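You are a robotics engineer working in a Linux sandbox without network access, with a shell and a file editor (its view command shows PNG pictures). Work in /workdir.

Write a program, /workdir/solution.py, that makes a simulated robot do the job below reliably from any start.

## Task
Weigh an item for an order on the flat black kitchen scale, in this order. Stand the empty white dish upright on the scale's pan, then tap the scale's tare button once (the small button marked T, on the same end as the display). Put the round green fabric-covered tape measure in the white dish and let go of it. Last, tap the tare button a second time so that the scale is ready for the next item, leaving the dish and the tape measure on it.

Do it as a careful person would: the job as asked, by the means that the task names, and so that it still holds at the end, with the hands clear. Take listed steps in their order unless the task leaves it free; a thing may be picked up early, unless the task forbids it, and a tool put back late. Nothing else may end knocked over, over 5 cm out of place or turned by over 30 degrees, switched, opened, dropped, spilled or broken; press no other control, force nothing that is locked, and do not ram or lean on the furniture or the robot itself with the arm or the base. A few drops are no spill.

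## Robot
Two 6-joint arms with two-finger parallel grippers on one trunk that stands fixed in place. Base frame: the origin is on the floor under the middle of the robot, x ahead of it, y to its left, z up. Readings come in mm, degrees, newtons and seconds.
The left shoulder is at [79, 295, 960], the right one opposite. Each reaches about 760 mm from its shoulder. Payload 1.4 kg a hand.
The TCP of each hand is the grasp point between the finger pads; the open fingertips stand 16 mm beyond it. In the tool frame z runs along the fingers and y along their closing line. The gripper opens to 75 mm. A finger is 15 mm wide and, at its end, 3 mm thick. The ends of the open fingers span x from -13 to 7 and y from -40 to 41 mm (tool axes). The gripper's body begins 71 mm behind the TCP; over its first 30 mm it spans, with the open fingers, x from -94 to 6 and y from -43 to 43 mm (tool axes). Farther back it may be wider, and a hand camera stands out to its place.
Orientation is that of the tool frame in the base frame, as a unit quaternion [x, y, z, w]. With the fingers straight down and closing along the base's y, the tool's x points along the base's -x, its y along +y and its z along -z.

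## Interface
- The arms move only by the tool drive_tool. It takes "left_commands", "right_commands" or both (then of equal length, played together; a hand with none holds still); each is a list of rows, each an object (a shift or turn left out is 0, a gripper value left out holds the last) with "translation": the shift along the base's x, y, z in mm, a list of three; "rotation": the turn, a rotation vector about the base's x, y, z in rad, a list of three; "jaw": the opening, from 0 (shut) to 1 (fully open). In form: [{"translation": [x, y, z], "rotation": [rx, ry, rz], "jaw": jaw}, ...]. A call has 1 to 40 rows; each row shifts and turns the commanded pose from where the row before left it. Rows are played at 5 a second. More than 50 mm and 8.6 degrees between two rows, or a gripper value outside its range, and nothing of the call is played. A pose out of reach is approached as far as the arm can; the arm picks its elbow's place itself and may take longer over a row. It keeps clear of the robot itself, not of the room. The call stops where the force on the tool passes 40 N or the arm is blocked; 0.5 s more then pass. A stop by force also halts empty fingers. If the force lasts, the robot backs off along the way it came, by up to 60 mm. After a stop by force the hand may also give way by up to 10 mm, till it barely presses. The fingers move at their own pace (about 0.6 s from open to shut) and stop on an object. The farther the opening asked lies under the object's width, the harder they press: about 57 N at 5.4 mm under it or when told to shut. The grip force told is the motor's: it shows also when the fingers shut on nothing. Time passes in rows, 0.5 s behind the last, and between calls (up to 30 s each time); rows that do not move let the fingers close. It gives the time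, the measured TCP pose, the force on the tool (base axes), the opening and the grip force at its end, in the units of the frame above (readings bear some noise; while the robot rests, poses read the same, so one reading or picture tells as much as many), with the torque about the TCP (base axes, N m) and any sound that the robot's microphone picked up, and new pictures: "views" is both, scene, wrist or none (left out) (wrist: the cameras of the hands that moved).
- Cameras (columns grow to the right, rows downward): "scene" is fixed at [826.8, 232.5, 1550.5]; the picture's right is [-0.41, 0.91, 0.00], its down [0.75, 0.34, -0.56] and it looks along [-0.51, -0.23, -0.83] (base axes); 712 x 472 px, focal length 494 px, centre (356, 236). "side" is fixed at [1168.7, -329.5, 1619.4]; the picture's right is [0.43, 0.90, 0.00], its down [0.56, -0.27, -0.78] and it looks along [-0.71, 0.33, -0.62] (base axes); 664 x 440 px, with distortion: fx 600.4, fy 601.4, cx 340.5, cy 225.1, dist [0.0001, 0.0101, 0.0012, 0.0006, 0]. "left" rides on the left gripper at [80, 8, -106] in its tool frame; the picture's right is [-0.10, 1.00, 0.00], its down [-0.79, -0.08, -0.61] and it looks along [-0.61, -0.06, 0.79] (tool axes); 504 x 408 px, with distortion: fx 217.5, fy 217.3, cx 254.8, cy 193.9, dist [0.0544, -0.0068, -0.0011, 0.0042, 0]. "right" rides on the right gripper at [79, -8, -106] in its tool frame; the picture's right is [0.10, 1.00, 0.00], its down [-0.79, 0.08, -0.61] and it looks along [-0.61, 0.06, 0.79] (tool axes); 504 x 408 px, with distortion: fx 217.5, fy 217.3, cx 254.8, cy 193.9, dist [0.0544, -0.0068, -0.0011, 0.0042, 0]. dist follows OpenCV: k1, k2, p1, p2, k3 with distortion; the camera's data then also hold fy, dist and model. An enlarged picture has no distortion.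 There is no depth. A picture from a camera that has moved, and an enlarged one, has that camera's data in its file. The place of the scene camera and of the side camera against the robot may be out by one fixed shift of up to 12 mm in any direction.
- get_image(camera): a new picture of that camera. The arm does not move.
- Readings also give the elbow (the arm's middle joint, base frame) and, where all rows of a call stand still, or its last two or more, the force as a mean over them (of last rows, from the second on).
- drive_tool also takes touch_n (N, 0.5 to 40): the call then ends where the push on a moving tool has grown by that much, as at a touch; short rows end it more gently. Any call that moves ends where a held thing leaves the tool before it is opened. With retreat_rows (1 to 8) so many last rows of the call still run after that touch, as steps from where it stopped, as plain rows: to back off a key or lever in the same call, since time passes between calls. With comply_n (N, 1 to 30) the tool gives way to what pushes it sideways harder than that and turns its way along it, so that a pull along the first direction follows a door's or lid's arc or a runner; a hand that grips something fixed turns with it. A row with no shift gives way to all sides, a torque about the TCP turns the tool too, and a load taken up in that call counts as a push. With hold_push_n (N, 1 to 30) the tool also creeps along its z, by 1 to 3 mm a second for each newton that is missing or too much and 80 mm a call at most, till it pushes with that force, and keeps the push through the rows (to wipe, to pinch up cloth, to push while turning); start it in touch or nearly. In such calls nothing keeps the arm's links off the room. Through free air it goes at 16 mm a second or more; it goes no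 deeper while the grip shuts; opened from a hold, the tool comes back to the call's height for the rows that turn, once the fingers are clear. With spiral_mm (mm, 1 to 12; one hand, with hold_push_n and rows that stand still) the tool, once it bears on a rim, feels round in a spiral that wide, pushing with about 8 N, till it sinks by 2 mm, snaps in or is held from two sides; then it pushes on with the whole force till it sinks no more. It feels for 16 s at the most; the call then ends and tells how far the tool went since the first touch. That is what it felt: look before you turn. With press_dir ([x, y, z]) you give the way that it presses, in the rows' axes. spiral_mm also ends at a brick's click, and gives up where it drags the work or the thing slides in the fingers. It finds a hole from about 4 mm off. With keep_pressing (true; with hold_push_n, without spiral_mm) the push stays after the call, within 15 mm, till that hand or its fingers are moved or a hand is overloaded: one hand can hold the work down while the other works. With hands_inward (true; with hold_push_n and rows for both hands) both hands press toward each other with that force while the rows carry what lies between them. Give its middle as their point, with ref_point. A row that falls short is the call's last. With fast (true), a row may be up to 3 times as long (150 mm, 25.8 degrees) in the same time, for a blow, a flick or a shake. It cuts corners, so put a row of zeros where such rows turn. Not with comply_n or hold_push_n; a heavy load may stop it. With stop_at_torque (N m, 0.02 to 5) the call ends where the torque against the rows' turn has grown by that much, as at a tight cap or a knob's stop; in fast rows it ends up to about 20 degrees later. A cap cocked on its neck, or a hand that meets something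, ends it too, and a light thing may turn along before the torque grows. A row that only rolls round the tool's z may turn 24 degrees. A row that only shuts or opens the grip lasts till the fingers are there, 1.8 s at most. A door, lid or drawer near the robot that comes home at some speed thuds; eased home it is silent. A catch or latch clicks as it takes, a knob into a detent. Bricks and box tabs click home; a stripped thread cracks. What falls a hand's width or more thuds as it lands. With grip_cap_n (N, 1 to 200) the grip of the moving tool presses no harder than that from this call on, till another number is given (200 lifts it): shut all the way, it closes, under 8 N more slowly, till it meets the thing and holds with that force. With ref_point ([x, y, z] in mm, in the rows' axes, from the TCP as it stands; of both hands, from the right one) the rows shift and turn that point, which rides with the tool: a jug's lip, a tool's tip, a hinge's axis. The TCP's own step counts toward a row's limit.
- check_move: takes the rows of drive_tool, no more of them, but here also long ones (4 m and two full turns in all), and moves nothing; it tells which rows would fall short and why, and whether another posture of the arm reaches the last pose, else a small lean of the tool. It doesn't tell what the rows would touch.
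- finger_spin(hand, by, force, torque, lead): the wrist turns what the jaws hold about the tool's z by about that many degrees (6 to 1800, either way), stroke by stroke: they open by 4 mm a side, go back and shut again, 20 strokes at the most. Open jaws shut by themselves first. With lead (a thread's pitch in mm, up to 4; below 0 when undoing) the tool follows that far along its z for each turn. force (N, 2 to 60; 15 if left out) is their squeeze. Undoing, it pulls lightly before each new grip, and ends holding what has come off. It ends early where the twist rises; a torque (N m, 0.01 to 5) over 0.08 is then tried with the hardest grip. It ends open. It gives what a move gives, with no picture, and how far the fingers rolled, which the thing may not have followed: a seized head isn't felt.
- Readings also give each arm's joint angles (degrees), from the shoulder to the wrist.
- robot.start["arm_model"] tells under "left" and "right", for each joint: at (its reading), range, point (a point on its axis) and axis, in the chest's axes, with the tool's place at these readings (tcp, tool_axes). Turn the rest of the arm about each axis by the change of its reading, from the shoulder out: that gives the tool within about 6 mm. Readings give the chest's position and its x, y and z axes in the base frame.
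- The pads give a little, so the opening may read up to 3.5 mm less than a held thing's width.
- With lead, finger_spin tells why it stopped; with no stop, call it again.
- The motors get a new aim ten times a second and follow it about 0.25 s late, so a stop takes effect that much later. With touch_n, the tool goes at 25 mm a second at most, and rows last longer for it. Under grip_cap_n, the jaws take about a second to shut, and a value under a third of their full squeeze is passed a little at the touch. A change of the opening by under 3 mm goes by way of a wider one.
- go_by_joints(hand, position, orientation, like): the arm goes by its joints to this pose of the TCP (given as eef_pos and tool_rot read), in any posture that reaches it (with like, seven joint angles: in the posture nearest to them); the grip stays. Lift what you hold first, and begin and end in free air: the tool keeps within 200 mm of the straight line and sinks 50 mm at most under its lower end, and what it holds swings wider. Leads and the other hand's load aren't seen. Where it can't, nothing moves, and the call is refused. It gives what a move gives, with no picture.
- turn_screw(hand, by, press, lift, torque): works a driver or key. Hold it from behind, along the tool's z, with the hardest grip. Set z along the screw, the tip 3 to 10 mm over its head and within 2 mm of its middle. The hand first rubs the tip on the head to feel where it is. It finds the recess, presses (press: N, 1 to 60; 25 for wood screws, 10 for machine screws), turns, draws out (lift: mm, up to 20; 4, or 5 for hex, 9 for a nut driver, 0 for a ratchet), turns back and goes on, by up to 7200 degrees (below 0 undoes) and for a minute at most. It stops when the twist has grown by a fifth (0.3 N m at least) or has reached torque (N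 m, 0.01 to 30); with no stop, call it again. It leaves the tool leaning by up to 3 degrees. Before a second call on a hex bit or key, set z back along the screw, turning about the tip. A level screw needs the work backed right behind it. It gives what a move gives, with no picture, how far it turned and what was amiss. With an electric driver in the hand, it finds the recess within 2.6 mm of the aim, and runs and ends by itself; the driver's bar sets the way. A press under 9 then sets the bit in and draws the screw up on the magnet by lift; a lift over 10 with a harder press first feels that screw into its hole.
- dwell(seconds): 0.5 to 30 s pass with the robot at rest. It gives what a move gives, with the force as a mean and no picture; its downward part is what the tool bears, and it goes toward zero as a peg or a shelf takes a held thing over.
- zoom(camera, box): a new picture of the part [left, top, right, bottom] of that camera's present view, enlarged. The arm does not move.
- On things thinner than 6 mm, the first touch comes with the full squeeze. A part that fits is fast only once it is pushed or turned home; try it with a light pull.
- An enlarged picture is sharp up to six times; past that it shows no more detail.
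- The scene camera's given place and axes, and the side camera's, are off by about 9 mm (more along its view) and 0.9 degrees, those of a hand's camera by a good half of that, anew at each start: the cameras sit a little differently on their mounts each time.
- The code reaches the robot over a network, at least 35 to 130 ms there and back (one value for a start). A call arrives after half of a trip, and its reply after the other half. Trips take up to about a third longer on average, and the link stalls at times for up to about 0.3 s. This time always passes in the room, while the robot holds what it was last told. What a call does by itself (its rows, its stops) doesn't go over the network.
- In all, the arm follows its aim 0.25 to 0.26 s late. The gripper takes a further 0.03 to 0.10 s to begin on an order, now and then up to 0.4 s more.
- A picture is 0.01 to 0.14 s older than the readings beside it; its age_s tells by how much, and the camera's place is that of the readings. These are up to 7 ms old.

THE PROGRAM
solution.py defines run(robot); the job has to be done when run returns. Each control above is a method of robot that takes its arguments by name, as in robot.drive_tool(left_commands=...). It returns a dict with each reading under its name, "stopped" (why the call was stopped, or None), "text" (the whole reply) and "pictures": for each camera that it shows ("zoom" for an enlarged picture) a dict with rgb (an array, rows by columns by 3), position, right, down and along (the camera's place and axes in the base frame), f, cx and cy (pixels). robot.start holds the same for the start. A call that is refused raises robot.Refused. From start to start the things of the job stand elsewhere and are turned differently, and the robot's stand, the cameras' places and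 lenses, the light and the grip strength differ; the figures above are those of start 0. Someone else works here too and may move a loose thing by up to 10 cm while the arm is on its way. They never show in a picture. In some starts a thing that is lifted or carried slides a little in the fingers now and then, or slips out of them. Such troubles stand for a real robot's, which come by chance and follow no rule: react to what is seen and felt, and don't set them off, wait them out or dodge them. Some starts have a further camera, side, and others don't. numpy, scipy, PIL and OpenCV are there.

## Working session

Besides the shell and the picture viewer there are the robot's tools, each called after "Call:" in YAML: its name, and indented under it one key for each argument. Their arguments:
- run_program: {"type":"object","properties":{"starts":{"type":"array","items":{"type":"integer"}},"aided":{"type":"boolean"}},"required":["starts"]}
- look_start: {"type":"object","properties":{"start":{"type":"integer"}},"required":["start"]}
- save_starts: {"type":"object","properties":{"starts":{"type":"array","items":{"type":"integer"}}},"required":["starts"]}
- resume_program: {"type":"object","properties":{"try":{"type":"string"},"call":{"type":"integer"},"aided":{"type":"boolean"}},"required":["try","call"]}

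Start 0 reads:
clock: 0.0
left_eef_pos: [321.7, 231.1, 976.0]
left_tool_rot: [-0.002, 1.0, 0.003, 0.003]
left_ft_force: [0.3, 1.2, 0.0]
left_moment: [0.04, -0.03, 0.03]
left_width: 75.0
left_grasp_force: 0.0
left_joint angles: [13.0, 8.8, 0.0, 95.9, 75.1, 90.5, 13.1]
left_elbow: [119.1, 286.0, 1221.0]
right_eef_pos: [317.9, -101.8, 976.7]
right_tool_rot: [-0.001, 1.0, -0.001, 0.003]
right_ft_force: [-0.2, 0.2, 0.8]
right_moment: [-0.04, 0.0, -0.01]
right_width: 75.0
right_grasp_force: 0.1
right_joint angles: [33.4, 19.5, 0.0, 82.4, 77.9, 90.2, 33.3]
right_elbow: [150.0, -240.9, 1208.9]
chest position: [-0.1, 0.1, 960.0]
chest axes: [[1.0, 0.0004, 0.0], [-0.0004, 1.0, 0.0], [0.0, 0.0, 1.0]]
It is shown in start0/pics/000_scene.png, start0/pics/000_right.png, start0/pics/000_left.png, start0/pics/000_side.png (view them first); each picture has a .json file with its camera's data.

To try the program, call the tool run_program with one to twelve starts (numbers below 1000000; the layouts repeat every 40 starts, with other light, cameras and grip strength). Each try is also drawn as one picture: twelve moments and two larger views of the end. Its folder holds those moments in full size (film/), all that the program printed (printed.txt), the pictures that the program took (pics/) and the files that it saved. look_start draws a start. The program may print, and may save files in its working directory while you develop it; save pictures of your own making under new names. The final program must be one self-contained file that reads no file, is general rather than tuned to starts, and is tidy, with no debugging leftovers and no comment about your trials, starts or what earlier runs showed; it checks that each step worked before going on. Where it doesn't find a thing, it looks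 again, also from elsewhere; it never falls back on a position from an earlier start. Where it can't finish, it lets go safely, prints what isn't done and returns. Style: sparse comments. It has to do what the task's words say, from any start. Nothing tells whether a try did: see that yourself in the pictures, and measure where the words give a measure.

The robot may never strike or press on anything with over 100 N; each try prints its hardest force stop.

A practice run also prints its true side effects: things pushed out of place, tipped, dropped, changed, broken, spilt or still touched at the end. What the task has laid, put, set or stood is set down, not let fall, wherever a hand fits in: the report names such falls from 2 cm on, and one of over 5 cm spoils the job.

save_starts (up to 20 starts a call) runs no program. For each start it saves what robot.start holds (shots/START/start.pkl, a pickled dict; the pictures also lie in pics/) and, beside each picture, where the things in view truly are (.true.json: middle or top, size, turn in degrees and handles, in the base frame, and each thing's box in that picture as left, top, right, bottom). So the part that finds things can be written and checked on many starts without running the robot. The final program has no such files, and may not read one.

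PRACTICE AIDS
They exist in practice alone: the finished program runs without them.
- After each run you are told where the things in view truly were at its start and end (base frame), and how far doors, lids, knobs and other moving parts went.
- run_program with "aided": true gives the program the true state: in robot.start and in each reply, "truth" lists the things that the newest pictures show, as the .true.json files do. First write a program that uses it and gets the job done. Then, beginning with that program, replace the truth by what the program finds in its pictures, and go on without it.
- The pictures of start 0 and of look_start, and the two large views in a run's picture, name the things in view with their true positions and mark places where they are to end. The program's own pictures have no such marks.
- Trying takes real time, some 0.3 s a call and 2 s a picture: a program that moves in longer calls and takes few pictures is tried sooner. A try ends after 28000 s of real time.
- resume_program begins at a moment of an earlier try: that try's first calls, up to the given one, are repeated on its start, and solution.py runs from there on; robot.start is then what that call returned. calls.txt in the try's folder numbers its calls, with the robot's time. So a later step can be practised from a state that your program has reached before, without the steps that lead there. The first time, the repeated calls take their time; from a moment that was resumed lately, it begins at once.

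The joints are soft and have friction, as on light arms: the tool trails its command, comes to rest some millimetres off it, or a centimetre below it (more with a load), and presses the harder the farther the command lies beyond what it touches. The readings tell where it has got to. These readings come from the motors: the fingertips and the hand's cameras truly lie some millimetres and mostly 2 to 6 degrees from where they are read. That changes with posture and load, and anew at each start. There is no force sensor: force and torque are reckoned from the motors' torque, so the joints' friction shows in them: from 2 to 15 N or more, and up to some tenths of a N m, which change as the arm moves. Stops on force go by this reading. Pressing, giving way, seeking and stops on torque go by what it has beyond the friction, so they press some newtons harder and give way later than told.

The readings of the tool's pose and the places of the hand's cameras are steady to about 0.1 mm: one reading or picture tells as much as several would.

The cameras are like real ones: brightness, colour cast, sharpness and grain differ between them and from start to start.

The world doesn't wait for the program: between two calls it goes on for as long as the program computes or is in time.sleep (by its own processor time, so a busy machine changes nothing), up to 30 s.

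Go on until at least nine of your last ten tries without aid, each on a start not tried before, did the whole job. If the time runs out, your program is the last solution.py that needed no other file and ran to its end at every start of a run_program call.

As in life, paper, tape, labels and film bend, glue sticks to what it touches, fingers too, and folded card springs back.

```bash
cd /workdir && ls -laR . | head -50 && cat start0/pics/*.json && nproc && python3 -c "import cv2, scipy, numpy; print(cv2.__version__, scipy.__version__, numpy.__version__)"; python3 --version; pip list 2>/dev/null
```

```text
.:
total 16
drwxr-xr-x  4 agent agent 4096 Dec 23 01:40 .
drwxr-xr-x 22 root  root  4096 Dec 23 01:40 ..
drwxr-xr-x  2 agent agent 4096 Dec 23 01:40 pics
drwxr-xr-x  3 agent agent 4096 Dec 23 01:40 start0

./pics:
total 8
drwxr-xr-x 2 agent agent 4096 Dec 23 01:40 .
drwxr-xr-x 4 agent agent 4096 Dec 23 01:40 ..

./start0:
total 12
drwxr-xr-x 3 agent agent 4096 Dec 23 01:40 .
drwxr-xr-x 4 agent agent 4096 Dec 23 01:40 ..
drwxr-xr-x 2 agent agent 4096 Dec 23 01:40 pics

./start0/pics:
total 1560
drwxr-xr-x 2 agent agent   4096 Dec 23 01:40 .
drwxr-xr-x 3 agent agent   4096 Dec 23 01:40 ..
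-rw-r--r-- 1 agent agent    276 Jan  1  1970 000_left.json
-rw-r--r-- 1 agent agent 289759 Jan  1  1970 000_left.png
-rw-r--r-- 1 agent agent    274 Jan  1  1970 000_right.json
-rw-r--r-- 1 agent agent 308038 Jan  1  1970 000_right.png
-rw-r--r-- 1 agent agent    195 Jan  1  1970 000_scene.json
-rw-r--r-- 1 agent agent 557889 Jan  1  1970 000_scene.png
-rw-r--r-- 1 agent agent    273 Jan  1  1970 000_side.json
-rw-r--r-- 1 agent agent 408071 Jan  1  1970 000_side.png
{"position": [241.7, 237.7, 1082.3], "right": [0.0954, 0.9954, 0.0086], "down": [0.7851, -0.0806, 0.6141], "along": [0.6119, -0.0518, -0.7892], "f": 217.5, "cx": 254.8, "cy": 193.9, "fy": 217.3, "dist": [0.0544, -0.0068, -0.0011, 0.0042, 0], "model": "radial", "age_s": 0.097}{"position": [238.1, -109.3, 1083.1], "right": [-0.0985, 0.9952, 0.0001], "down": [0.7847, 0.0775, 0.615], "along": [0.612, 0.0607, -0.7885], "f": 217.5, "cx": 254.8, "cy": 193.9, "fy": 217.3, "dist": [0.0544, -0.0068, -0.0011, 0.0042, 0], "model": "radial", "age_s": 0.082}{"position": [826.8, 232.5, 1550.5], "right": [-0.4144, 0.9101, 0.0], "down": [0.753, 0.3428, -0.5617], "along": [-0.5112, -0.2328, -0.8273], "f": 494.3, "cx": 356.0, "cy": 236.0, "age_s": 0.076}{"position": [1168.7, -329.5, 1619.4], "right": [0.4276, 0.904, 0.0], "down": [0.5628, -0.2662, -0.7826], "along": [-0.7074, 0.3346, -0.6225], "f": 600.4, "cx": 340.5, "cy": 225.1, "fy": 601.4, "dist": [0.0001, 0.0101, 0.0012, 0.0006, 0], "model": "radial", "age_s": 0.102}2
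4.12.0 1.16.1 2.3.5
Python 3.13.15
```

View /workdir/start0/pics/000_scene.png

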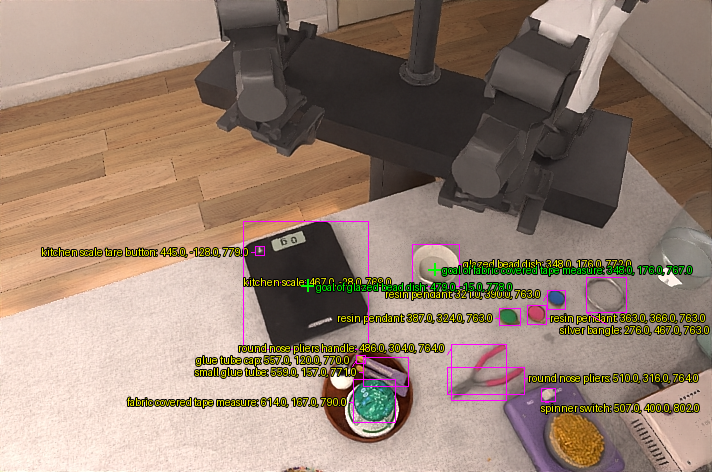

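View /workdir/start0/pics/000_right.png

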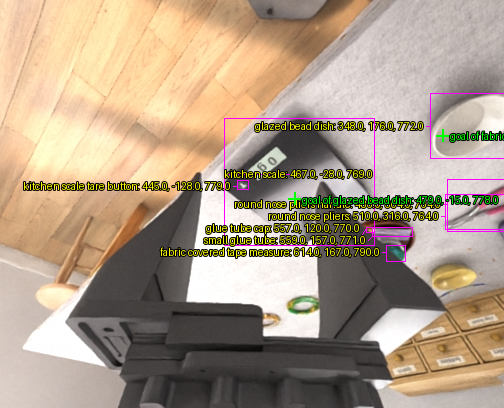

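View /workdir/start0/pics/000_left.png

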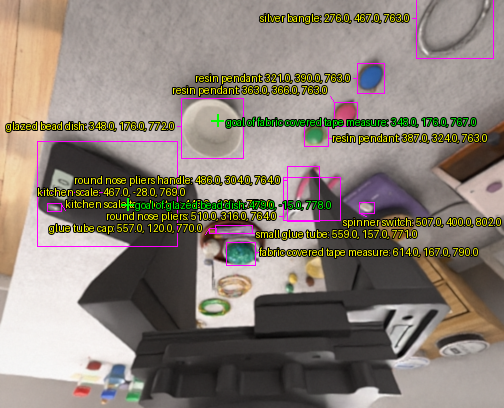

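View /workdir/start0/pics/000_side.png

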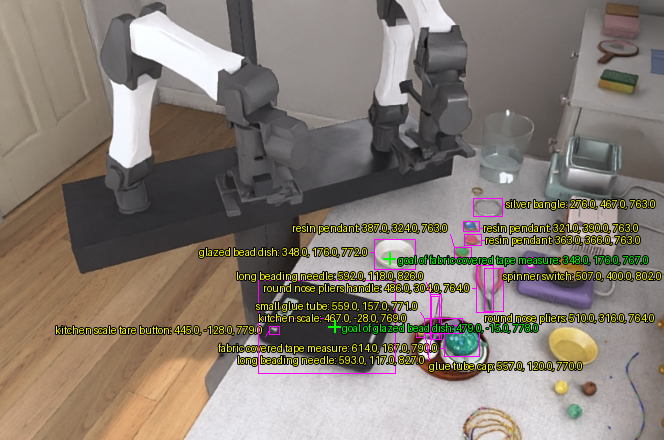

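Call:
save_starts:
  starts: [0,1,2,3,4,5,6,7,8,9,10,11,12,13,14,15,16,17,18,19]

```text
shots/0: start.pkl, pics/000_scene.true.json, pics/000_right.true.json, pics/000_left.true.json, pics/000_side.true.json
shots/1: start.pkl, pics/000_scene.true.json, pics/000_right.true.json, pics/000_left.true.json, pics/000_side.true.json
shots/2: start.pkl, pics/000_scene.true.json, pics/000_right.true.json, pics/000_left.true.json, pics/000_side.true.json
shots/3: start.pkl, pics/000_scene.true.json, pics/000_right.true.json, pics/000_left.true.json, pics/000_side.true.json
shots/4: start.pkl, pics/000_scene.true.json, pics/000_right.true.json, pics/000_left.true.json, pics/000_side.true.json
shots/5: start.pkl, pics/000_scene.true.json, pics/000_right.true.json, pics/000_left.true.json, pics/000_side.true.json
shots/6: start.pkl, pics/000_scene.true.json, pics/000_right.true.json, pics/000_left.true.json, pics/000_side.true.json
shots/7: start.pkl, pics/000_scene.true.json, pics/000_right.true.json, pics/000_left.true.json, pics/000_side.true.json
shots/8: start.pkl, pics/000_scene.true.json, pics/000_right.true.json, pics/000_left.true.json, pics/000_side.true.json
shots/9: start.pkl, pics/000_scene.true.json, pics/000_right.true.json, pics/000_left.true.json, pics/000_side.true.json
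shots/10: start.pkl, pics/000_scene.true.json, pics/000_right.true.json, pics/000_left.true.json, pics/000_side.true.json
shots/11: start.pkl, pics/000_scene.true.json, pics/000_right.true.json, pics/000_left.true.json, pics/000_side.true.json
shots/12: start.pkl, pics/000_scene.true.json, pics/000_right.true.json, pics/000_left.true.json, pics/000_side.true.json
shots/13: start.pkl, pics/000_scene.true.json, pics/000_right.true.json, pics/000_left.true.json, pics/000_side.true.json
shots/14: start.pkl, pics/000_scene.true.json, pics/000_right.true.json, pics/000_left.true.json, pics/000_side.true.json
shots/15: start.pkl, pics/000_scene.true.json, pics/000_right.true.json, pics/000_left.true.json, pics/000_side.true.json
shots/16: start.pkl, pics/000_scene.true.json, pics/000_right.true.json, pics/000_left.true.json, pics/000_side.true.json
shots/17: start.pkl, pics/000_scene.true.json, pics/000_right.true.json, pics/000_left.true.json, pics/000_side.true.json
shots/18: start.pkl, pics/000_scene.true.json, pics/000_right.true.json, pics/000_left.true.json, pics/000_side.true.json
shots/19: start.pkl, pics/000_scene.true.json, pics/000_right.true.json, pics/000_left.true.json, pics/000_side.true.json
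```

```bash
cd /workdir && ls -la shots/0 shots/0/pics && python3 -c "
import json,pickle
for c in ['scene','side']:
    print(json.dumps(json.load(open(f'shots/0/pics/000_{c}.true.json'))))
s=pickle.load(open('shots/0/start.pkl','rb'))
for k,v in s.items():
    if k=='pictures':
        for c,p in v.items(): print(c,{a:(b if a!='rgb' else b.shape) for a,b in p.items()})
    else: print(k,repr(v))
"
```

```text
shots/0:
total 3064
drwxr-xr-x  3 agent agent    4096 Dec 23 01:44 .
drwxr-xr-x 22 agent agent    4096 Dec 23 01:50 ..
drwxr-xr-x  2 agent agent    4096 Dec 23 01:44 pics
-rw-r--r--  1 agent agent 3123801 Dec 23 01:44 start.pkl

shots/0/pics:
total 1508
drwxr-xr-x 2 agent agent   4096 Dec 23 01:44 .
drwxr-xr-x 3 agent agent   4096 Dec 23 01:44 ..
-rw-r--r-- 1 agent agent    276 Jan  1  1970 000_left.json
-rw-r--r-- 1 agent agent 270477 Jan  1  1970 000_left.png
-rw-r--r-- 1 agent agent   2843 Jan  1  1970 000_left.true.json
-rw-r--r-- 1 agent agent    274 Jan  1  1970 000_right.json
-rw-r--r-- 1 agent agent 301643 Jan  1  1970 000_right.png
-rw-r--r-- 1 agent agent   2704 Jan  1  1970 000_right.true.json
-rw-r--r-- 1 agent agent    195 Jan  1  1970 000_scene.json
-rw-r--r-- 1 agent agent 529702 Jan  1  1970 000_scene.png
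-rw-r--r-- 1 agent agent   2850 Jan  1  1970 000_scene.true.json
-rw-r--r-- 1 agent agent    273 Jan  1  1970 000_side.json
-rw-r--r-- 1 agent agent 389892 Jan  1  1970 000_side.png
-rw-r--r-- 1 agent agent   2908 Jan  1  1970 000_side.true.json
{"time_s": 0.0, "things": [{"name": "glazed bead dish", "centre": [348.0, 176.0, 772.0], "size": [84.0, 84.0, 25.0], "yaw": 33.0, "tilt": 0, "foot_top_z": [760.0, 785.0], "box": [412, 244, 459, 286]}, {"name": "kitchen scale pan", "top": [479.0, -15.0, 778.0], "size": [146.0, 140.0], "yaw": -45.0}, {"name": "kitchen scale tare button", "centre": [445.0, -128.0, 779.0], "handles": [[445.0, -128.0, 781.0]], "moves": "slides", "axis": [0.0, 0.0, -1.0], "now": -0.0, "shut_open": [0.0, 2.0], "box": [255, 246, 264, 255]}, {"name": "fabric covered tape measure", "centre": [614.0, 167.0, 790.0], "size": [60.0, 60.0, 24.0], "yaw": -105.0, "tilt": 0, "foot_top_z": [778.0, 801.0], "box": [353, 379, 395, 422]}, {"name": "resin pendant", "centre": [387.0, 324.0, 763.0], "size": [30.0, 36.0, 6.0], "yaw": -15.0, "tilt": 0, "foot_top_z": [760.0, 766.0], "box": [499, 308, 520, 325]}, {"name": "resin pendant", "centre": [363.0, 366.0, 763.0], "size": [30.0, 36.0, 6.0], "yaw": -40.0, "tilt": 0, "foot_top_z": [760.0, 766.0], "box": [527, 305, 546, 324]}, {"name": "kitchen scale", "centre": [467.0, -28.0, 769.0], "size": [170.0, 220.0, 18.0], "yaw": -45.0, "tilt": 0, "foot_top_z": [760.0, 778.0], "box": [243, 221, 368, 349]}, {"name": "resin pendant", "centre": [321.0, 390.0, 763.0], "size": [30.0, 36.0, 6.0], "yaw": -65.0, "tilt": 0, "foot_top_z": [760.0, 766.0], "box": [547, 290, 565, 309]}, {"name": "round nose pliers handle", "centre": [486.0, 304.0, 764.0], "moves": "turns", "axis": [0.0, 0.0, -1.0], "pivot": [525.0, 292.0, 764.0], "now": -0.0,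 "shut_open": [0.0, 13.0], "box": [451, 344, 506, 400]}, {"name": "round nose pliers", "centre": [510.0, 316.0, 764.0], "size": [129.0, 40.0, 12.0], "yaw": -37.0, "tilt": 0, "foot_top_z": [759.0, 770.0], "box": [447, 367, 524, 394]}, {"name": "spinner switch", "centre": [507.0, 400.0, 802.0], "handles": [[507.0, 401.0, 806.0]], "moves": "turns", "axis": [0.71, 0.71, 0.0], "pivot": [510.0, 398.0, 791.0], "now": -20.0, "shut_open": [-20.0, 20.0], "box": [541, 388, 555, 401]}, {"name": "silver bangle", "centre": [276.0, 467.0, 763.0], "size": [70.0, 69.0, 8.0], "yaw": -45.0, "tilt": 0, "foot_top_z": [759.0, 767.0], "box": [586, 277, 626, 312]}, {"name": "small glue tube", "centre": [559.0, 157.0, 771.0], "size": [19.0, 13.0, 83.0], "yaw": -4.0, "tilt": 91, "foot_top_z": [763.0, 779.0], "box": [363, 357, 408, 386]}, {"name": "long beading needle", "centre": [592.0, 118.0, 826.0], "size": [1.0, 1.0, 127.0], "yaw": -108.0, "tilt": 19, "foot_top_z": [766.0, 887.0]}, {"name": "long beading needle", "centre": [593.0, 117.0, 827.0], "size": [1.0, 1.0, 127.0], "yaw": -107.0, "tilt": 17, "foot_top_z": [766.0, 888.0]}, {"name": "glue tube cap", "centre": [557.0, 120.0, 770.0], "size": [11.0, 11.0, 14.0], "yaw": -4.0, "tilt": 91, "foot_top_z": [764.0, 775.0], "box": [356, 355, 365, 363]}]}
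{"time_s": 0.0, "things": [{"name": "glazed bead dish", "centre": [348.0, 176.0, 772.0], "size": [84.0, 84.0, 25.0], "yaw": 33.0, "tilt": 0, "foot_top_z": [760.0, 785.0], "box": [374, 239, 415, 269]}, {"name": "kitchen scale pan", "top": [479.0, -15.0, 778.0], "size": [146.0, 140.0], "yaw": -45.0}, {"name": "kitchen scale tare button", "centre": [445.0, -128.0, 779.0], "handles": [[445.0, -128.0, 781.0]], "moves": "slides", "axis": [0.0, 0.0, -1.0], "now": -0.0, "shut_open": [0.0, 2.0], "box": [269, 326, 279, 334]}, {"name": "fabric covered tape measure", "centre": [614.0, 167.0, 790.0], "size": [60.0, 60.0, 24.0], "yaw": -105.0, "tilt": 0, "foot_top_z": [778.0, 801.0], "box": [444, 325, 479, 356]}, {"name": "resin pendant", "centre": [387.0, 324.0, 763.0], "size": [30.0, 36.0, 6.0], "yaw": -15.0, "tilt": 0, "foot_top_z": [760.0, 766.0], "box": [454, 247, 471, 257]}, {"name": "resin pendant", "centre": [363.0, 366.0, 763.0], "size": [30.0, 36.0, 6.0], "yaw": -40.0, "tilt": 0, "foot_top_z": [760.0, 766.0], "box": [464, 234, 481, 245]}, {"name": "kitchen scale", "centre": [467.0, -28.0, 769.0], "size": [170.0, 220.0, 18.0], "yaw": -45.0, "tilt": 0, "foot_top_z": [760.0, 778.0], "box": [258, 280, 395, 373]}, {"name": "resin pendant", "centre": [321.0, 390.0, 763.0], "size": [30.0, 36.0, 6.0], "yaw": -65.0, "tilt": 0, "foot_top_z": [760.0, 766.0], "box": [463, 221, 479, 231]}, {"name": "round nose pliers handle", "centre": [486.0, 304.0, 764.0], "moves": "turns", "axis": [0.0, 0.0, -1.0], "pivot": [525.0, 292.0, 764.0], "now": -0.0, "shut_open": [0.0, 13.0], "box": [476, 265, 493, 312]}, {"name": "round nose pliers", "centre": [510.0, 316.0, 764.0], "size": [129.0, 40.0, 12.0], "yaw": -37.0, "tilt": 0, "foot_top_z": [759.0, 770.0], "box": [484, 268, 503, 311]}, {"name": "spinner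 switch", "centre": [507.0, 400.0, 802.0], "handles": [[507.0, 401.0, 806.0]], "moves": "turns", "axis": [0.71, 0.71, 0.0], "pivot": [510.0, 398.0, 791.0], "now": -20.0, "shut_open": [-20.0, 20.0], "box": [527, 257, 534, 267]}, {"name": "silver bangle", "centre": [276.0, 467.0, 763.0], "size": [70.0, 69.0, 8.0], "yaw": -45.0, "tilt": 0, "foot_top_z": [759.0, 767.0], "box": [473, 198, 502, 216]}, {"name": "small glue tube", "centre": [559.0, 157.0, 771.0], "size": [19.0, 13.0, 83.0], "yaw": -4.0, "tilt": 91, "foot_top_z": [763.0, 779.0], "box": [424, 318, 462, 333]}, {"name": "long beading needle", "centre": [592.0, 118.0, 826.0], "size": [1.0, 1.0, 127.0], "yaw": -108.0, "tilt": 19, "foot_top_z": [766.0, 887.0], "box": [430, 294, 441, 339]}, {"name": "long beading needle", "centre": [593.0, 117.0, 827.0], "size": [1.0, 1.0, 127.0], "yaw": -107.0, "tilt": 17, "foot_top_z": [766.0, 888.0], "box": [431, 296, 439, 339]}, {"name": "glue tube cap", "centre": [557.0, 120.0, 770.0], "size": [11.0, 11.0, 14.0], "yaw": -4.0, "tilt": 91, "foot_top_z": [764.0, 775.0], "box": [416, 330, 425, 337]}]}
stopped None
text 'clock: 0.0\nleft_eef_pos: [321.7, 231.1, 976.0]\nleft_tool_rot: [-0.002, 1.0, 0.003, 0.003]\nleft_ft_force: [0.3, 1.2, 0.0]\nleft_moment: [0.04, -0.03, 0.03]\nleft_width: 75.0\nleft_grasp_force: 0.0\nleft_joint angles: [13.0, 8.8, 0.0, 95.9, 75.1, 90.5, 13.1]\nleft_elbow: [119.1, 286.0, 1221.0]\nright_eef_pos: [317.9, -101.8, 976.7]\nright_tool_rot: [-0.001, 1.0, -0.001, 0.003]\nright_ft_force: [-0.2, 0.2, 0.8]\nright_moment: [-0.04, 0.0, -0.01]\nright_width: 75.0\nright_grasp_force: 0.1\nright_joint angles: [33.4, 19.5, 0.0, 82.4, 77.9, 90.2, 33.3]\nright_elbow: [150.0, -240.9, 1208.9]\nchest position: [-0.1, 0.1, 960.0]\nchest axes: [[1.0, 0.0004, 0.0], [-0.0004, 1.0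, 0.0], [0.0, 0.0, 1.0]]'
clock 0.0
left_eef_pos [321.7, 231.1, 976.0]
left_tool_rot [-0.002, 1.0, 0.003, 0.003]
left_ft_force [0.3, 1.2, 0.0]
left_moment [0.04, -0.03, 0.03]
left_width 75.0
left_grasp_force 0.0
left_joint angles [13.0, 8.8, 0.0, 95.9, 75.1, 90.5, 13.1]
left_elbow [119.1, 286.0, 1221.0]
right_eef_pos [317.9, -101.8, 976.7]
right_tool_rot [-0.001, 1.0, -0.001, 0.003]
right_ft_force [-0.2, 0.2, 0.8]
right_moment [-0.04, 0.0, -0.01]
right_width 75.0
right_grasp_force 0.1
right_joint angles [33.4, 19.5, 0.0, 82.4, 77.9, 90.2, 33.3]
right_elbow [150.0, -240.9, 1208.9]
chest position [-0.1, 0.1, 960.0]
chest axes [[1.0, 0.0004, 0.0], [-0.0004, 1.0, 0.0], [0.0, 0.0, 1.0]]
scene {'position': array([ 826.8,  232.5, 1550.5]), 'right': array([-0.4144,  0.9101,  0.    ]), 'down': array([ 0.753 ,  0.3428, -0.5617]), 'along': array([-0.5112, -0.2328, -0.8273]), 'f': 494.3, 'cx': 356.0, 'cy': 236.0, 'age_s': 0.076, 'rgb': (472, 712, 3)}
right {'position': array([ 238.1, -109.3, 1083.1]), 'right': array([-9.850e-02,  9.952e-01,  1.000e-04]), 'down': array([0.7847, 0.0775, 0.615 ]), 'along': array([ 0.612 ,  0.0607, -0.7885]), 'f': 217.5, 'cx': 254.8, 'cy': 193.9, 'fy': 217.3, 'dist': array([ 0.0544, -0.0068, -0.0011,  0.0042,  0.    ]), 'model': 'radial', 'age_s': 0.082, 'rgb': (408, 504, 3)}
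left {'position': array([ 241.7,  237.7, 1082.3]), 'right': array([0.0954, 0.9954, 0.0086]), 'down': array([ 0.7851, -0.0806,  0.6141]), 'along': array([ 0.6119, -0.0518, -0.7892]), 'f': 217.5, 'cx': 254.8, 'cy': 193.9, 'fy': 217.3, 'dist': array([ 0.0544, -0.0068, -0.0011,  0.0042,  0.    ]), 'model': 'radial', 'age_s': 0.097, 'rgb': (408, 504, 3)}
side {'position': array([1168.7, -329.5, 1619.4]), 'right': array([0.4276, 0.904 , 0.    ]), 'down': array([ 0.5628, -0.2662, -0.7826]), 'along': array([-0.7074,  0.3346, -0.6225]), 'f': 600.4, 'cx': 340.5, 'cy': 225.1, 'fy': 601.4, 'dist': array([0.0001, 0.0101, 0.0012, 0.0006, 0.    ]), 'model': 'radial', 'age_s': 0.102, 'rgb': (440, 664, 3)}
arm_model {'left': {'at': [12.97, 8.82, 0.0, 95.91, 75.09, 90.45, 13.1], 'range': [[-148.0, 173.0], [-88.0, 118.0], [0.0, 0.0], [2.0, 175.0], [-88.0, 88.0], [2.0, 178.0], [-118.0, 118.0]], 'point': [[60.0, 300.0, -40.9], [79.5, 295.5, 0.0], [79.5, 295.5, 0.0], [118.9, 286.4, 260.9], [364.7, 229.8, 256.7], [403.4, 220.9, 182.8], [365.1, 230.0, 147.4]], 'axis': [[0.0, 0.0, -1.0], [0.2244, 0.9745, 0.0], [0.0, 0.0, 0.0], [0.2244, 0.9745, 0.0], [0.2244, 0.9745, 0.0], [0.9745, -0.2244, 0.0034], [-0.0051, -0.0069, 1.0]], 'slides': [False, False, False, False, False, False, False], 'tcp': [321.8, 230.8, 16.1], 'tool_axes': [[-1.0, -0.0023, -0.0051], [-0.0024, 1.0, 0.0069], [0.0051, 0.0069, -1.0]]}, 'right': {'at': [33.36, 19.47, 0.0, 82.42, 77.9, 90.21, 33.29], 'range': [[-148.0, 173.0], [-88.0, 118.0], [0.0, 0.0], [2.0, 175.0], [-88.0, 88.0], [2.0, 178.0], [-118.0, 118.0]], 'point': [[60.0, -300.0, -40.9], [76.7, -289.0, 0.0], [76.7, -289.0, 0.0], [150.2, -240.6, 248.9], [360.8, -102.0, 257.2], [394.0, -80.1, 183.3], [361.2, -101.9, 147.9]], 'axis': [[0.0, 0.0, 1.0], [-0.5499, 0.8352, 0.0], [0.0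, 0.0, 0.0], [-0.5499, 0.8352, 0.0], [-0.5499, 0.8352, 0.0], [-0.8352, -0.5499, -0.0038], [0.0052, -0.001, -1.0]], 'slides': [False, False, False, False, False, False, False], 'tcp': [317.9, -102.1, 16.6], 'tool_axes': [[-1.0, -0.0011, -0.0052], [-0.0011, 1.0, -0.0011], [0.0052, -0.001, -1.0]]}}
```

```bash
cd /workdir && mkdir -p tmp && cat > tmp/m.py <<'E'
import json,pickle,glob,numpy as np,cv2
from PIL import Image
for s in range(20):
    T={}
    for f in sorted(glob.glob(f'shots/{s}/pics/*.true.json')):
        for t in json.load(open(f))['things']:
            T.setdefault(t['name'],t)
    st=pickle.load(open(f'shots/{s}/start.pkl','rb'))
    print(s,list(st['pictures']),st['left_eef_pos'],st['right_eef_pos'],st['chest position'],st['pictures']['scene']['position'],st['pictures']['scene']['f'],st['pictures']['scene']['rgb'].shape,st['pictures']['left']['f'],st['pictures']['left']['rgb'].shape)
    for n in ['glazed bead dish','kitchen scale','kitchen scale tare button','fabric covered tape measure']:
        t=T.get(n)
        print('    ',n,t and {k:v for k,v in t.items() if k in('centre','size','yaw','tilt','foot_top_z')})
    print('    ',[k for k in T])
for g in range(5):
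    ims=[np.array(Image.open(f'shots/{s}/pics/000_scene.png').convert('RGB').resize((800,530))) for s in range(g*4,g*4+4)]
    Image.fromarray(np.vstack([np.hstack(ims[:2]),np.hstack(ims[2:])])).save(f'tmp/sc{g}.png')
E
python3 tmp/m.py
```

```text
0 ['scene', 'right', 'left', 'side'] [321.7, 231.1, 976.0] [317.9, -101.8, 976.7] [-0.1, 0.1, 960.0] [ 826.8  232.5 1550.5] 494.3 (472, 712, 3) 217.5 (408, 504, 3)
     glazed bead dish {'centre': [348.0, 176.0, 772.0], 'size': [84.0, 84.0, 25.0], 'yaw': 33.0, 'tilt': 0, 'foot_top_z': [760.0, 785.0]}
     kitchen scale {'centre': [467.0, -28.0, 769.0], 'size': [170.0, 220.0, 18.0], 'yaw': -45.0, 'tilt': 0, 'foot_top_z': [760.0, 778.0]}
     kitchen scale tare button {'centre': [445.0, -128.0, 779.0]}
     fabric covered tape measure {'centre': [614.0, 167.0, 790.0], 'size': [60.0, 60.0, 24.0], 'yaw': -105.0, 'tilt': 0, 'foot_top_z': [778.0, 801.0]}
     ['glazed bead dish', 'kitchen scale pan', 'kitchen scale tare button', 'fabric covered tape measure', 'resin pendant', 'kitchen scale', 'round nose pliers handle', 'round nose pliers', 'spinner switch', 'silver bangle', 'small glue tube', 'long beading needle', 'glue tube cap']
1 ['scene', 'right', 'left', 'side'] [293.3, 158.8, 976.3] [302.0, -142.1, 976.4] [-0.1, 0.1, 960.0] [ 864.2   22.7 1502.9] 471.3 (472, 712, 3) 217.5 (408, 504, 3)
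     glazed bead dish {'centre': [276.0, 85.0, 772.0], 'size': [84.0, 84.0, 25.0], 'yaw': 99.0, 'tilt': 0, 'foot_top_z': [760.0, 785.0]}
     kitchen scale {'centre': [431.0, -63.0, 769.0], 'size': [170.0, 220.0, 18.0], 'yaw': -45.0, 'tilt': 0, 'foot_top_z': [760.0, 778.0]}
     kitchen scale tare button {'centre': [409.0, -163.0, 779.0]}
     fabric covered tape measure {'centre': [579.0, 132.0, 790.0], 'size': [60.0, 60.0, 24.0], 'yaw': -105.0, 'tilt': 0, 'foot_top_z': [778.0, 801.0]}
     ['glazed bead dish', 'kitchen scale pan', 'kitchen scale tare button', 'fabric covered tape measure', 'resin pendant', 'kitchen scale', 'round nose pliers handle', 'round nose pliers', 'small glue tube', 'glue tube cap', 'spinner switch', 'tape measure rewind button']
2 ['scene', 'right', 'left', 'side'] [258.4, 90.3, 1024.3] [318.0, -98.9, 976.4] [0.1, -0.1, 960.0] [ 881.2  284.5 1503.7] 489.7 (472, 712, 3) 217.5 (408, 504, 3)
     glazed bead dish {'centre': [334.0, 58.0, 772.0], 'size': [84.0, 84.0, 25.0], 'yaw': 156.0, 'tilt': 0, 'foot_top_z': [760.0, 785.0]}
     kitchen scale {'centre': [502.0, -64.0, 769.0], 'size': [170.0, 220.0, 18.0], 'yaw': -45.0, 'tilt': 0, 'foot_top_z': [760.0, 778.0]}
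     kitchen scale tare button {'centre': [480.0, -163.0, 779.0]}
     fabric covered tape measure {'centre': [649.0, 132.0, 790.0], 'size': [60.0, 60.0, 24.0], 'yaw': -105.0, 'tilt': 0, 'foot_top_z': [778.0, 801.0]}
     ['glazed bead dish', 'kitchen scale pan', 'kitchen scale tare button', 'fabric covered tape measure', 'kitchen scale', 'resin pendant', 'long beading needle', 'glue tube cap', 'small flowered vase', 'tool drawer', 'round nose pliers handle']
3 ['scene', 'right', 'left', 'side'] [308.8, 124.8, 1005.0] [300.0, -143.2, 976.0] [0.1, -0.0, 959.9] [1038.4  106.2 1390.5] 547.1 (472, 712, 3) 217.5 (408, 504, 3)
     glazed bead dish {'centre': [274.0, 92.0, 772.0], 'size': [84.0, 84.0, 25.0], 'yaw': -93.0, 'tilt': 0, 'foot_top_z': [760.0, 785.0]}
     kitchen scale {'centre': [502.0, -63.0, 769.0], 'size': [170.0, 220.0, 18.0], 'yaw': -45.0, 'tilt': 0, 'foot_top_z': [760.0, 778.0]}
     kitchen scale tare button {'centre': [480.0, -163.0, 779.0]}
     fabric covered tape measure {'centre': [649.0, 132.0, 790.0], 'size': [60.0, 60.0, 24.0], 'yaw': -105.0, 'tilt': 0, 'foot_top_z': [778.0, 801.0]}
     ['glazed bead dish', 'kitchen scale pan', 'kitchen scale tare button', 'fabric covered tape measure', 'kitchen scale', 'resin pendant', 'round nose pliers handle', 'long beading needle', 'small glue tube', 'glue tube cap', 'round nose pliers', 'tool drawer']
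4 ['scene', 'right', 'left', 'side'] [317.8, 112.8, 976.9] [300.4, -144.2, 976.5] [0.0, -0.0, 959.9] [1256.  -404.1 1554.8] 648.4 (472, 712, 3) 217.5 (408, 504, 3)
     glazed bead dish {'centre': [230.0, 72.0, 772.0], 'size': [84.0, 84.0, 25.0], 'yaw': -38.0, 'tilt': 0, 'foot_top_z': [760.0, 785.0]}
     kitchen scale {'centre': [502.0, -63.0, 769.0], 'size': [170.0, 220.0, 18.0], 'yaw': -45.0, 'tilt': 0, 'foot_top_z': [760.0, 778.0]}
     kitchen scale tare button {'centre': [480.0, -163.0, 779.0]}
     fabric covered tape measure {'centre': [649.0, 132.0, 790.0], 'size': [60.0, 60.0, 24.0], 'yaw': -105.0, 'tilt': 0, 'foot_top_z': [778.0, 801.0]}
     ['glazed bead dish', 'kitchen scale pan', 'kitchen scale tare button', 'fabric covered tape measure', 'kitchen scale', 'resin pendant', 'round nose pliers handle', 'glue tube cap', 'small glue tube', 'long beading needle', 'tool drawer']
5 ['scene', 'right', 'left', 'side'] [304.1, 131.5, 975.7] [294.4, -157.1, 976.1] [-0.2, 0.2, 960.0] [ 699.7 -330.2 1545.4] 579.9 (472, 712, 3) 217.5 (408, 504, 3)
     glazed bead dish {'centre': [368.0, 79.0, 772.0], 'size': [84.0, 84.0, 25.0], 'yaw': -97.0, 'tilt': 0, 'foot_top_z': [760.0, 785.0]}
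     kitchen scale {'centre': [467.0, -99.0, 769.0], 'size': [170.0, 220.0, 18.0], 'yaw': -45.0, 'tilt': 0, 'foot_top_z': [760.0, 778.0]}
     kitchen scale tare button {'centre': [445.0, -199.0, 779.0]}
     fabric covered tape measure {'centre': [614.0, 97.0, 790.0], 'size': [60.0, 60.0, 24.0], 'yaw': -105.0, 'tilt': 0, 'foot_top_z': [778.0, 801.0]}
     ['glazed bead dish', 'kitchen scale pan', 'kitchen scale tare button', 'fabric covered tape measure', 'resin pendant', 'kitchen scale', 'round nose pliers handle', 'round nose pliers', 'small glue tube', 'long beading needle', 'glue tube cap', 'spinner switch']
6 ['scene', 'right', 'left', 'side'] [297.9, 258.7, 975.9] [265.6, -64.9, 1003.4] [-0.0, -0.1, 960.2] [ 985.  -194.1 1342.3] 575.3 (472, 712, 3) 217.5 (408, 504, 3)
     glazed bead dish {'centre': [296.0, 196.0, 772.0], 'size': [84.0, 84.0, 25.0], 'yaw': -110.0, 'tilt': 0, 'foot_top_z': [760.0, 785.0]}
     kitchen scale {'centre': [502.0, 7.0, 769.0], 'size': [170.0, 220.0, 18.0], 'yaw': -45.0, 'tilt': 0, 'foot_top_z': [760.0, 778.0]}
     kitchen scale tare button {'centre': [480.0, -92.0, 779.0]}
     fabric covered tape measure {'centre': [649.0, 203.0, 790.0], 'size': [60.0, 60.0, 24.0], 'yaw': -105.0, 'tilt': 0, 'foot_top_z': [778.0, 801.0]}
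     ['glazed bead dish', 'kitchen scale pan', 'kitchen scale tare button', 'fabric covered tape measure', 'resin pendant', 'round nose pliers handle', 'silver bangle', 'round nose pliers', 'tool drawer', 'kitchen scale', 'brass ring', 'spinner switch', 'small glue tube', 'glue tube cap']
7 ['scene', 'right', 'left', 'side'] [293.7, 157.0, 976.3] [309.0, -123.6, 976.7] [0.0, 0.1, 960.1] [1025.2   99.4 1453.3] 471.2 (472, 712, 3) 217.5 (408, 504, 3)
     glazed bead dish {'centre': [339.0, 95.0, 772.0], 'size': [84.0, 84.0, 25.0], 'yaw': -11.0, 'tilt': 0, 'foot_top_z': [760.0, 785.0]}
     kitchen scale {'centre': [537.0, -28.0, 769.0], 'size': [170.0, 220.0, 18.0], 'yaw': -45.0, 'tilt': 0, 'foot_top_z': [760.0, 778.0]}
     kitchen scale tare button {'centre': [515.0, -128.0, 779.0]}
     fabric covered tape measure {'centre': [685.0, 167.0, 790.0], 'size': [60.0, 60.0, 24.0], 'yaw': -105.0, 'tilt': 0, 'foot_top_z': [778.0, 801.0]}
     ['glazed bead dish', 'kitchen scale pan', 'kitchen scale tare button', 'fabric covered tape measure', 'resin pendant', 'kitchen scale', 'tool drawer', 'round nose pliers handle', 'silver bangle', 'brass ring', 'round nose pliers', 'small glue tube', 'glue tube cap', 'long beading needle']
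8 ['scene', 'right', 'left', 'side'] [302.3, 137.7, 1014.5] [302.6, -135.2, 975.8] [0.0, -0.0, 960.0] [1050.7 -167.4 1329.5] 575.0 (472, 712, 3) 217.5 (408, 504, 3)
     glazed bead dish {'centre': [271.0, 66.0, 772.0], 'size': [84.0, 84.0, 25.0], 'yaw': -28.0, 'tilt': 0, 'foot_top_z': [760.0, 785.0]}
     kitchen scale {'centre': [502.0, -63.0, 769.0], 'size': [170.0, 220.0, 18.0], 'yaw': -45.0, 'tilt': 0, 'foot_top_z': [760.0, 778.0]}
     kitchen scale tare button {'centre': [480.0, -163.0, 779.0]}
     fabric covered tape measure {'centre': [649.0, 132.0, 790.0], 'size': [60.0, 60.0, 24.0], 'yaw': -105.0, 'tilt': 0, 'foot_top_z': [778.0, 801.0]}
     ['glazed bead dish', 'kitchen scale pan', 'kitchen scale tare button', 'fabric covered tape measure', 'kitchen scale', 'resin pendant', 'round nose pliers handle', 'round nose pliers', 'long beading needle', 'small glue tube', 'tool drawer']
9 ['scene', 'right', 'left', 'side'] [288.8, 167.7, 1001.5] [266.1, -63.7, 976.5] [0.1, -0.1, 960.1] [ 997.4 -122.6 1394.2] 585.4 (472, 712, 3) 217.5 (408, 504, 3)
     glazed bead dish {'centre': [385.0, 156.0, 772.0], 'size': [84.0, 84.0, 25.0], 'yaw': 12.0, 'tilt': 0, 'foot_top_z': [760.0, 785.0]}
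     kitchen scale {'centre': [502.0, 7.0, 769.0], 'size': [170.0, 220.0, 18.0], 'yaw': -45.0, 'tilt': 0, 'foot_top_z': [760.0, 778.0]}
     kitchen scale tare button {'centre': [480.0, -93.0, 779.0]}
     fabric covered tape measure {'centre': [649.0, 202.0, 790.0], 'size': [60.0, 60.0, 24.0], 'yaw': -105.0, 'tilt': 0, 'foot_top_z': [778.0, 801.0]}
     ['glazed bead dish', 'kitchen scale pan', 'kitchen scale tare button', 'fabric covered tape measure', 'kitchen scale', 'resin pendant', 'round nose pliers handle', 'long beading needle', 'glue tube cap', 'tool drawer', 'small glue tube']
10 ['scene', 'right', 'left', 'side'] [335.5, 207.6, 976.7] [250.5, -106.1, 1029.0] [-0.3, -0.0, 959.8] [ 561.3  705.8 1330.5] 648.4 (472, 712, 3) 217.5 (408, 504, 3)
     glazed bead dish {'centre': [242.0, 116.0, 772.0], 'size': [84.0, 84.0, 25.0], 'yaw': -119.0, 'tilt': 0, 'foot_top_z': [760.0, 785.0]}
     kitchen scale None
     kitchen scale tare button {'centre': [409.0, -163.0, 779.0]}
     fabric covered tape measure {'centre': [579.0, 132.0, 790.0], 'size': [60.0, 60.0, 24.0], 'yaw': -105.0, 'tilt': 0, 'foot_top_z': [778.0, 801.0]}
     ['glazed bead dish', 'kitchen scale pan', 'kitchen scale tare button', 'fabric covered tape measure', 'resin pendant', 'round nose pliers handle', 'round nose pliers', 'spinner switch', 'small glue tube', 'long beading needle']
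11 ['scene', 'right', 'left', 'side'] [305.2, 132.2, 976.8] [313.3, -112.3, 976.6] [-0.0, -0.0, 960.0] [ 691.2 -331.4 1545.1] 521.0 (472, 712, 3) 217.5 (408, 504, 3)
     glazed bead dish {'centre': [267.0, 141.0, 772.0], 'size': [84.0, 84.0, 25.0], 'yaw': -99.0, 'tilt': 0, 'foot_top_z': [760.0, 785.0]}
     kitchen scale {'centre': [467.0, -99.0, 769.0], 'size': [170.0, 220.0, 18.0], 'yaw': -45.0, 'tilt': 0, 'foot_top_z': [760.0, 778.0]}
     kitchen scale tare button {'centre': [445.0, -199.0, 779.0]}
     fabric covered tape measure {'centre': [614.0, 96.0, 790.0], 'size': [60.0, 60.0, 24.0], 'yaw': -105.0, 'tilt': 0, 'foot_top_z': [778.0, 801.0]}
     ['glazed bead dish', 'kitchen scale pan', 'kitchen scale tare button', 'fabric covered tape measure', 'resin pendant', 'kitchen scale', 'round nose pliers handle', 'round nose pliers', 'spinner switch', 'small glue tube', 'long beading needle', 'glue tube cap', 'silver bangle']
12 ['scene', 'right', 'left', 'side'] [338.0, 207.6, 976.3] [261.3, -80.2, 1003.1] [0.1, 0.1, 960.1] [ 968.9 -191.5 1337. ] 578.6 (472, 712, 3) 217.5 (408, 504, 3)
     glazed bead dish {'centre': [306.0, 203.0, 772.0], 'size': [84.0, 84.0, 25.0], 'yaw': 87.0, 'tilt': 0, 'foot_top_z': [760.0, 785.0]}
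     kitchen scale {'centre': [467.0, -28.0, 769.0], 'size': [170.0, 220.0, 18.0], 'yaw': -45.0, 'tilt': 0, 'foot_top_z': [760.0, 778.0]}
     kitchen scale tare button {'centre': [445.0, -128.0, 779.0]}
     fabric covered tape measure {'centre': [614.0, 167.0, 790.0], 'size': [60.0, 60.0, 24.0], 'yaw': -105.0, 'tilt': 0, 'foot_top_z': [778.0, 801.0]}
     ['glazed bead dish', 'kitchen scale pan', 'kitchen scale tare button', 'fabric covered tape measure', 'resin pendant', 'round nose pliers handle', 'round nose pliers', 'spinner switch', 'small glue tube', 'long beading needle', 'kitchen scale']
13 ['scene', 'right', 'left', 'side'] [305.4, 135.4, 999.7] [319.2, -93.6, 976.2] [0.1, 0.1, 960.0] [ 183.6  736.3 1331.9] 648.4 (472, 712, 3) 217.5 (408, 504, 3)
     glazed bead dish {'centre': [294.0, 120.0, 772.0], 'size': [84.0, 84.0, 25.0], 'yaw': -131.0, 'tilt': 0, 'foot_top_z': [760.0, 785.0]}
     kitchen scale {'centre': [502.0, -64.0, 769.0], 'size': [170.0, 220.0, 18.0], 'yaw': -45.0, 'tilt': 0, 'foot_top_z': [760.0, 778.0]}
     kitchen scale tare button {'centre': [480.0, -163.0, 779.0]}
     fabric covered tape measure {'centre': [649.0, 132.0, 790.0], 'size': [60.0, 60.0, 24.0], 'yaw': -105.0, 'tilt': 0, 'foot_top_z': [778.0, 801.0]}
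     ['glazed bead dish', 'kitchen scale pan', 'kitchen scale tare button', 'fabric covered tape measure', 'kitchen scale', 'resin pendant', 'round nose pliers handle', 'round nose pliers', 'tool drawer', 'small glue tube', 'long beading needle', 'glue tube cap', 'silver bangle']
14 ['scene', 'right', 'left', 'side'] [317.9, 105.6, 977.9] [308.3, -126.0, 976.8] [0.0, 0.1, 959.8] [ 730.4 -857.6 1533.4] 648.4 (472, 712, 3) 217.5 (408, 504, 3)
     glazed bead dish {'centre': [334.0, 90.0, 772.0], 'size': [84.0, 84.0, 25.0], 'yaw': 7.0, 'tilt': 0, 'foot_top_z': [760.0, 785.0]}
     kitchen scale {'centre': [467.0, -99.0, 769.0], 'size': [170.0, 220.0, 18.0], 'yaw': -45.0, 'tilt': 0, 'foot_top_z': [760.0, 778.0]}
     kitchen scale tare button {'centre': [445.0, -199.0, 779.0]}
     fabric covered tape measure {'centre': [614.0, 96.0, 790.0], 'size': [60.0, 60.0, 24.0], 'yaw': -105.0, 'tilt': 0, 'foot_top_z': [778.0, 801.0]}
     ['glazed bead dish', 'kitchen scale pan', 'kitchen scale tare button', 'fabric covered tape measure', 'resin pendant', 'kitchen scale', 'round nose pliers handle', 'round nose pliers', 'small glue tube', 'long beading needle', 'glue tube cap']
15 ['scene', 'right', 'left', 'side'] [342.8, 195.8, 976.2] [320.3, -97.4, 976.7] [0.0, 0.1, 960.1] [1033.4 -150.4 1380. ] 570.8 (472, 712, 3) 217.5 (408, 504, 3)
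     glazed bead dish {'centre': [414.0, 173.0, 772.0], 'size': [84.0, 84.0, 25.0], 'yaw': 1.0, 'tilt': 0, 'foot_top_z': [760.0, 785.0]}
     kitchen scale {'centre': [537.0, -28.0, 769.0], 'size': [170.0, 220.0, 18.0], 'yaw': -45.0, 'tilt': 0, 'foot_top_z': [760.0, 778.0]}
     kitchen scale tare button {'centre': [516.0, -128.0, 779.0]}
     fabric covered tape measure {'centre': [685.0, 167.0, 790.0], 'size': [60.0, 60.0, 24.0], 'yaw': -105.0, 'tilt': 0, 'foot_top_z': [778.0, 801.0]}
     ['glazed bead dish', 'kitchen scale pan', 'kitchen scale tare button', 'fabric covered tape measure', 'resin pendant', 'kitchen scale', 'round nose pliers handle', 'tool drawer', 'round nose pliers', 'silver bangle', 'small glue tube', 'spinner switch', 'glue tube cap', 'long beading needle']
16 ['scene', 'right', 'left', 'side'] [332.1, 213.2, 976.4] [270.3, -40.4, 976.6] [0.1, 0.2, 960.0] [1010.5  164.1 1367.7] 533.6 (472, 712, 3) 217.5 (408, 504, 3)
     glazed bead dish {'centre': [393.0, 185.0, 772.0], 'size': [84.0, 84.0, 25.0], 'yaw': 41.0, 'tilt': 0, 'foot_top_z': [760.0, 785.0]}
     kitchen scale {'centre': [467.0, -28.0, 769.0], 'size': [170.0, 220.0, 18.0], 'yaw': -45.0, 'tilt': 0, 'foot_top_z': [760.0, 778.0]}
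     kitchen scale tare button {'centre': [445.0, -128.0, 779.0]}
     fabric covered tape measure {'centre': [614.0, 167.0, 790.0], 'size': [60.0, 60.0, 24.0], 'yaw': -105.0, 'tilt': 0, 'foot_top_z': [778.0, 801.0]}
     ['glazed bead dish', 'kitchen scale pan', 'kitchen scale tare button', 'fabric covered tape measure', 'resin pendant', 'round nose pliers handle', 'kitchen scale', 'round nose pliers', 'spinner switch', 'small glue tube', 'long beading needle', 'glue tube cap']
17 ['scene', 'right', 'left', 'side'] [304.6, 138.6, 975.7] [305.7, -133.5, 1015.7] [-0.1, -0.0, 960.2] [ 890.3  -49.9 1564.3] 465.2 (472, 712, 3) 217.5 (408, 504, 3)
     glazed bead dish {'centre': [267.0, 63.0, 772.0], 'size': [84.0, 84.0, 25.0], 'yaw': 55.0, 'tilt': 0, 'foot_top_z': [760.0, 785.0]}
     kitchen scale {'centre': [502.0, -64.0, 769.0], 'size': [170.0, 220.0, 18.0], 'yaw': -45.0, 'tilt': 0, 'foot_top_z': [760.0, 778.0]}
     kitchen scale tare button {'centre': [480.0, -163.0, 779.0]}
     fabric covered tape measure {'centre': [649.0, 132.0, 790.0], 'size': [60.0, 60.0, 24.0], 'yaw': -105.0, 'tilt': 0, 'foot_top_z': [778.0, 801.0]}
     ['glazed bead dish', 'kitchen scale pan', 'kitchen scale tare button', 'fabric covered tape measure', 'resin pendant', 'kitchen scale', 'round nose pliers handle', 'tool drawer', 'round nose pliers', 'small glue tube', 'glue tube cap', 'silver bangle']
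18 ['scene', 'right', 'left', 'side'] [312.9, 238.6, 975.6] [265.0, -69.9, 1009.8] [0.0, 0.0, 959.9] [1007.1  -91.4 1435.4] 526.9 (472, 712, 3) 217.5 (408, 504, 3)
     glazed bead dish {'centre': [409.0, 222.0, 772.0], 'size': [84.0, 84.0, 25.0], 'yaw': -45.0, 'tilt': 0, 'foot_top_z': [760.0, 785.0]}
     kitchen scale {'centre': [537.0, -28.0, 769.0], 'size': [170.0, 220.0, 18.0], 'yaw': -45.0, 'tilt': 0, 'foot_top_z': [760.0, 778.0]}
     kitchen scale tare button {'centre': [516.0, -128.0, 779.0]}
     fabric covered tape measure {'centre': [685.0, 167.0, 790.0], 'size': [60.0, 60.0, 24.0], 'yaw': -105.0, 'tilt': 0, 'foot_top_z': [778.0, 801.0]}
     ['glazed bead dish', 'kitchen scale pan', 'kitchen scale tare button', 'fabric covered tape measure', 'resin pendant', 'silver bangle', 'brass ring', 'round nose pliers handle', 'tool drawer', 'round nose pliers', 'spinner switch', 'kitchen scale', 'measuring jug', 'small glue tube']
19 ['scene', 'right', 'left', 'side'] [281.7, 180.1, 1002.2] [260.4, -83.3, 1002.6] [-0.2, 0.0, 959.9] [ 892.4  445.2 1465.5] 551.7 (472, 712, 3) 217.5 (408, 504, 3)
     glazed bead dish {'centre': [387.0, 191.0, 772.0], 'size': [84.0, 84.0, 25.0], 'yaw': -138.0, 'tilt': 0, 'foot_top_z': [760.0, 785.0]}
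     kitchen scale {'centre': [537.0, -28.0, 769.0], 'size': [170.0, 220.0, 18.0], 'yaw': -45.0, 'tilt': 0, 'foot_top_z': [760.0, 778.0]}
     kitchen scale tare button {'centre': [515.0, -128.0, 779.0]}
     fabric covered tape measure {'centre': [685.0, 167.0, 790.0], 'size': [60.0, 60.0, 24.0], 'yaw': -105.0, 'tilt': 0, 'foot_top_z': [778.0, 801.0]}
     ['glazed bead dish', 'kitchen scale pan', 'kitchen scale tare button', 'fabric covered tape measure', 'resin pendant', 'kitchen scale', 'tool drawer', 'silver bangle', 'round nose pliers handle', 'brass ring', 'round nose pliers', 'small glue tube', 'spinner switch', 'glue tube cap']
```

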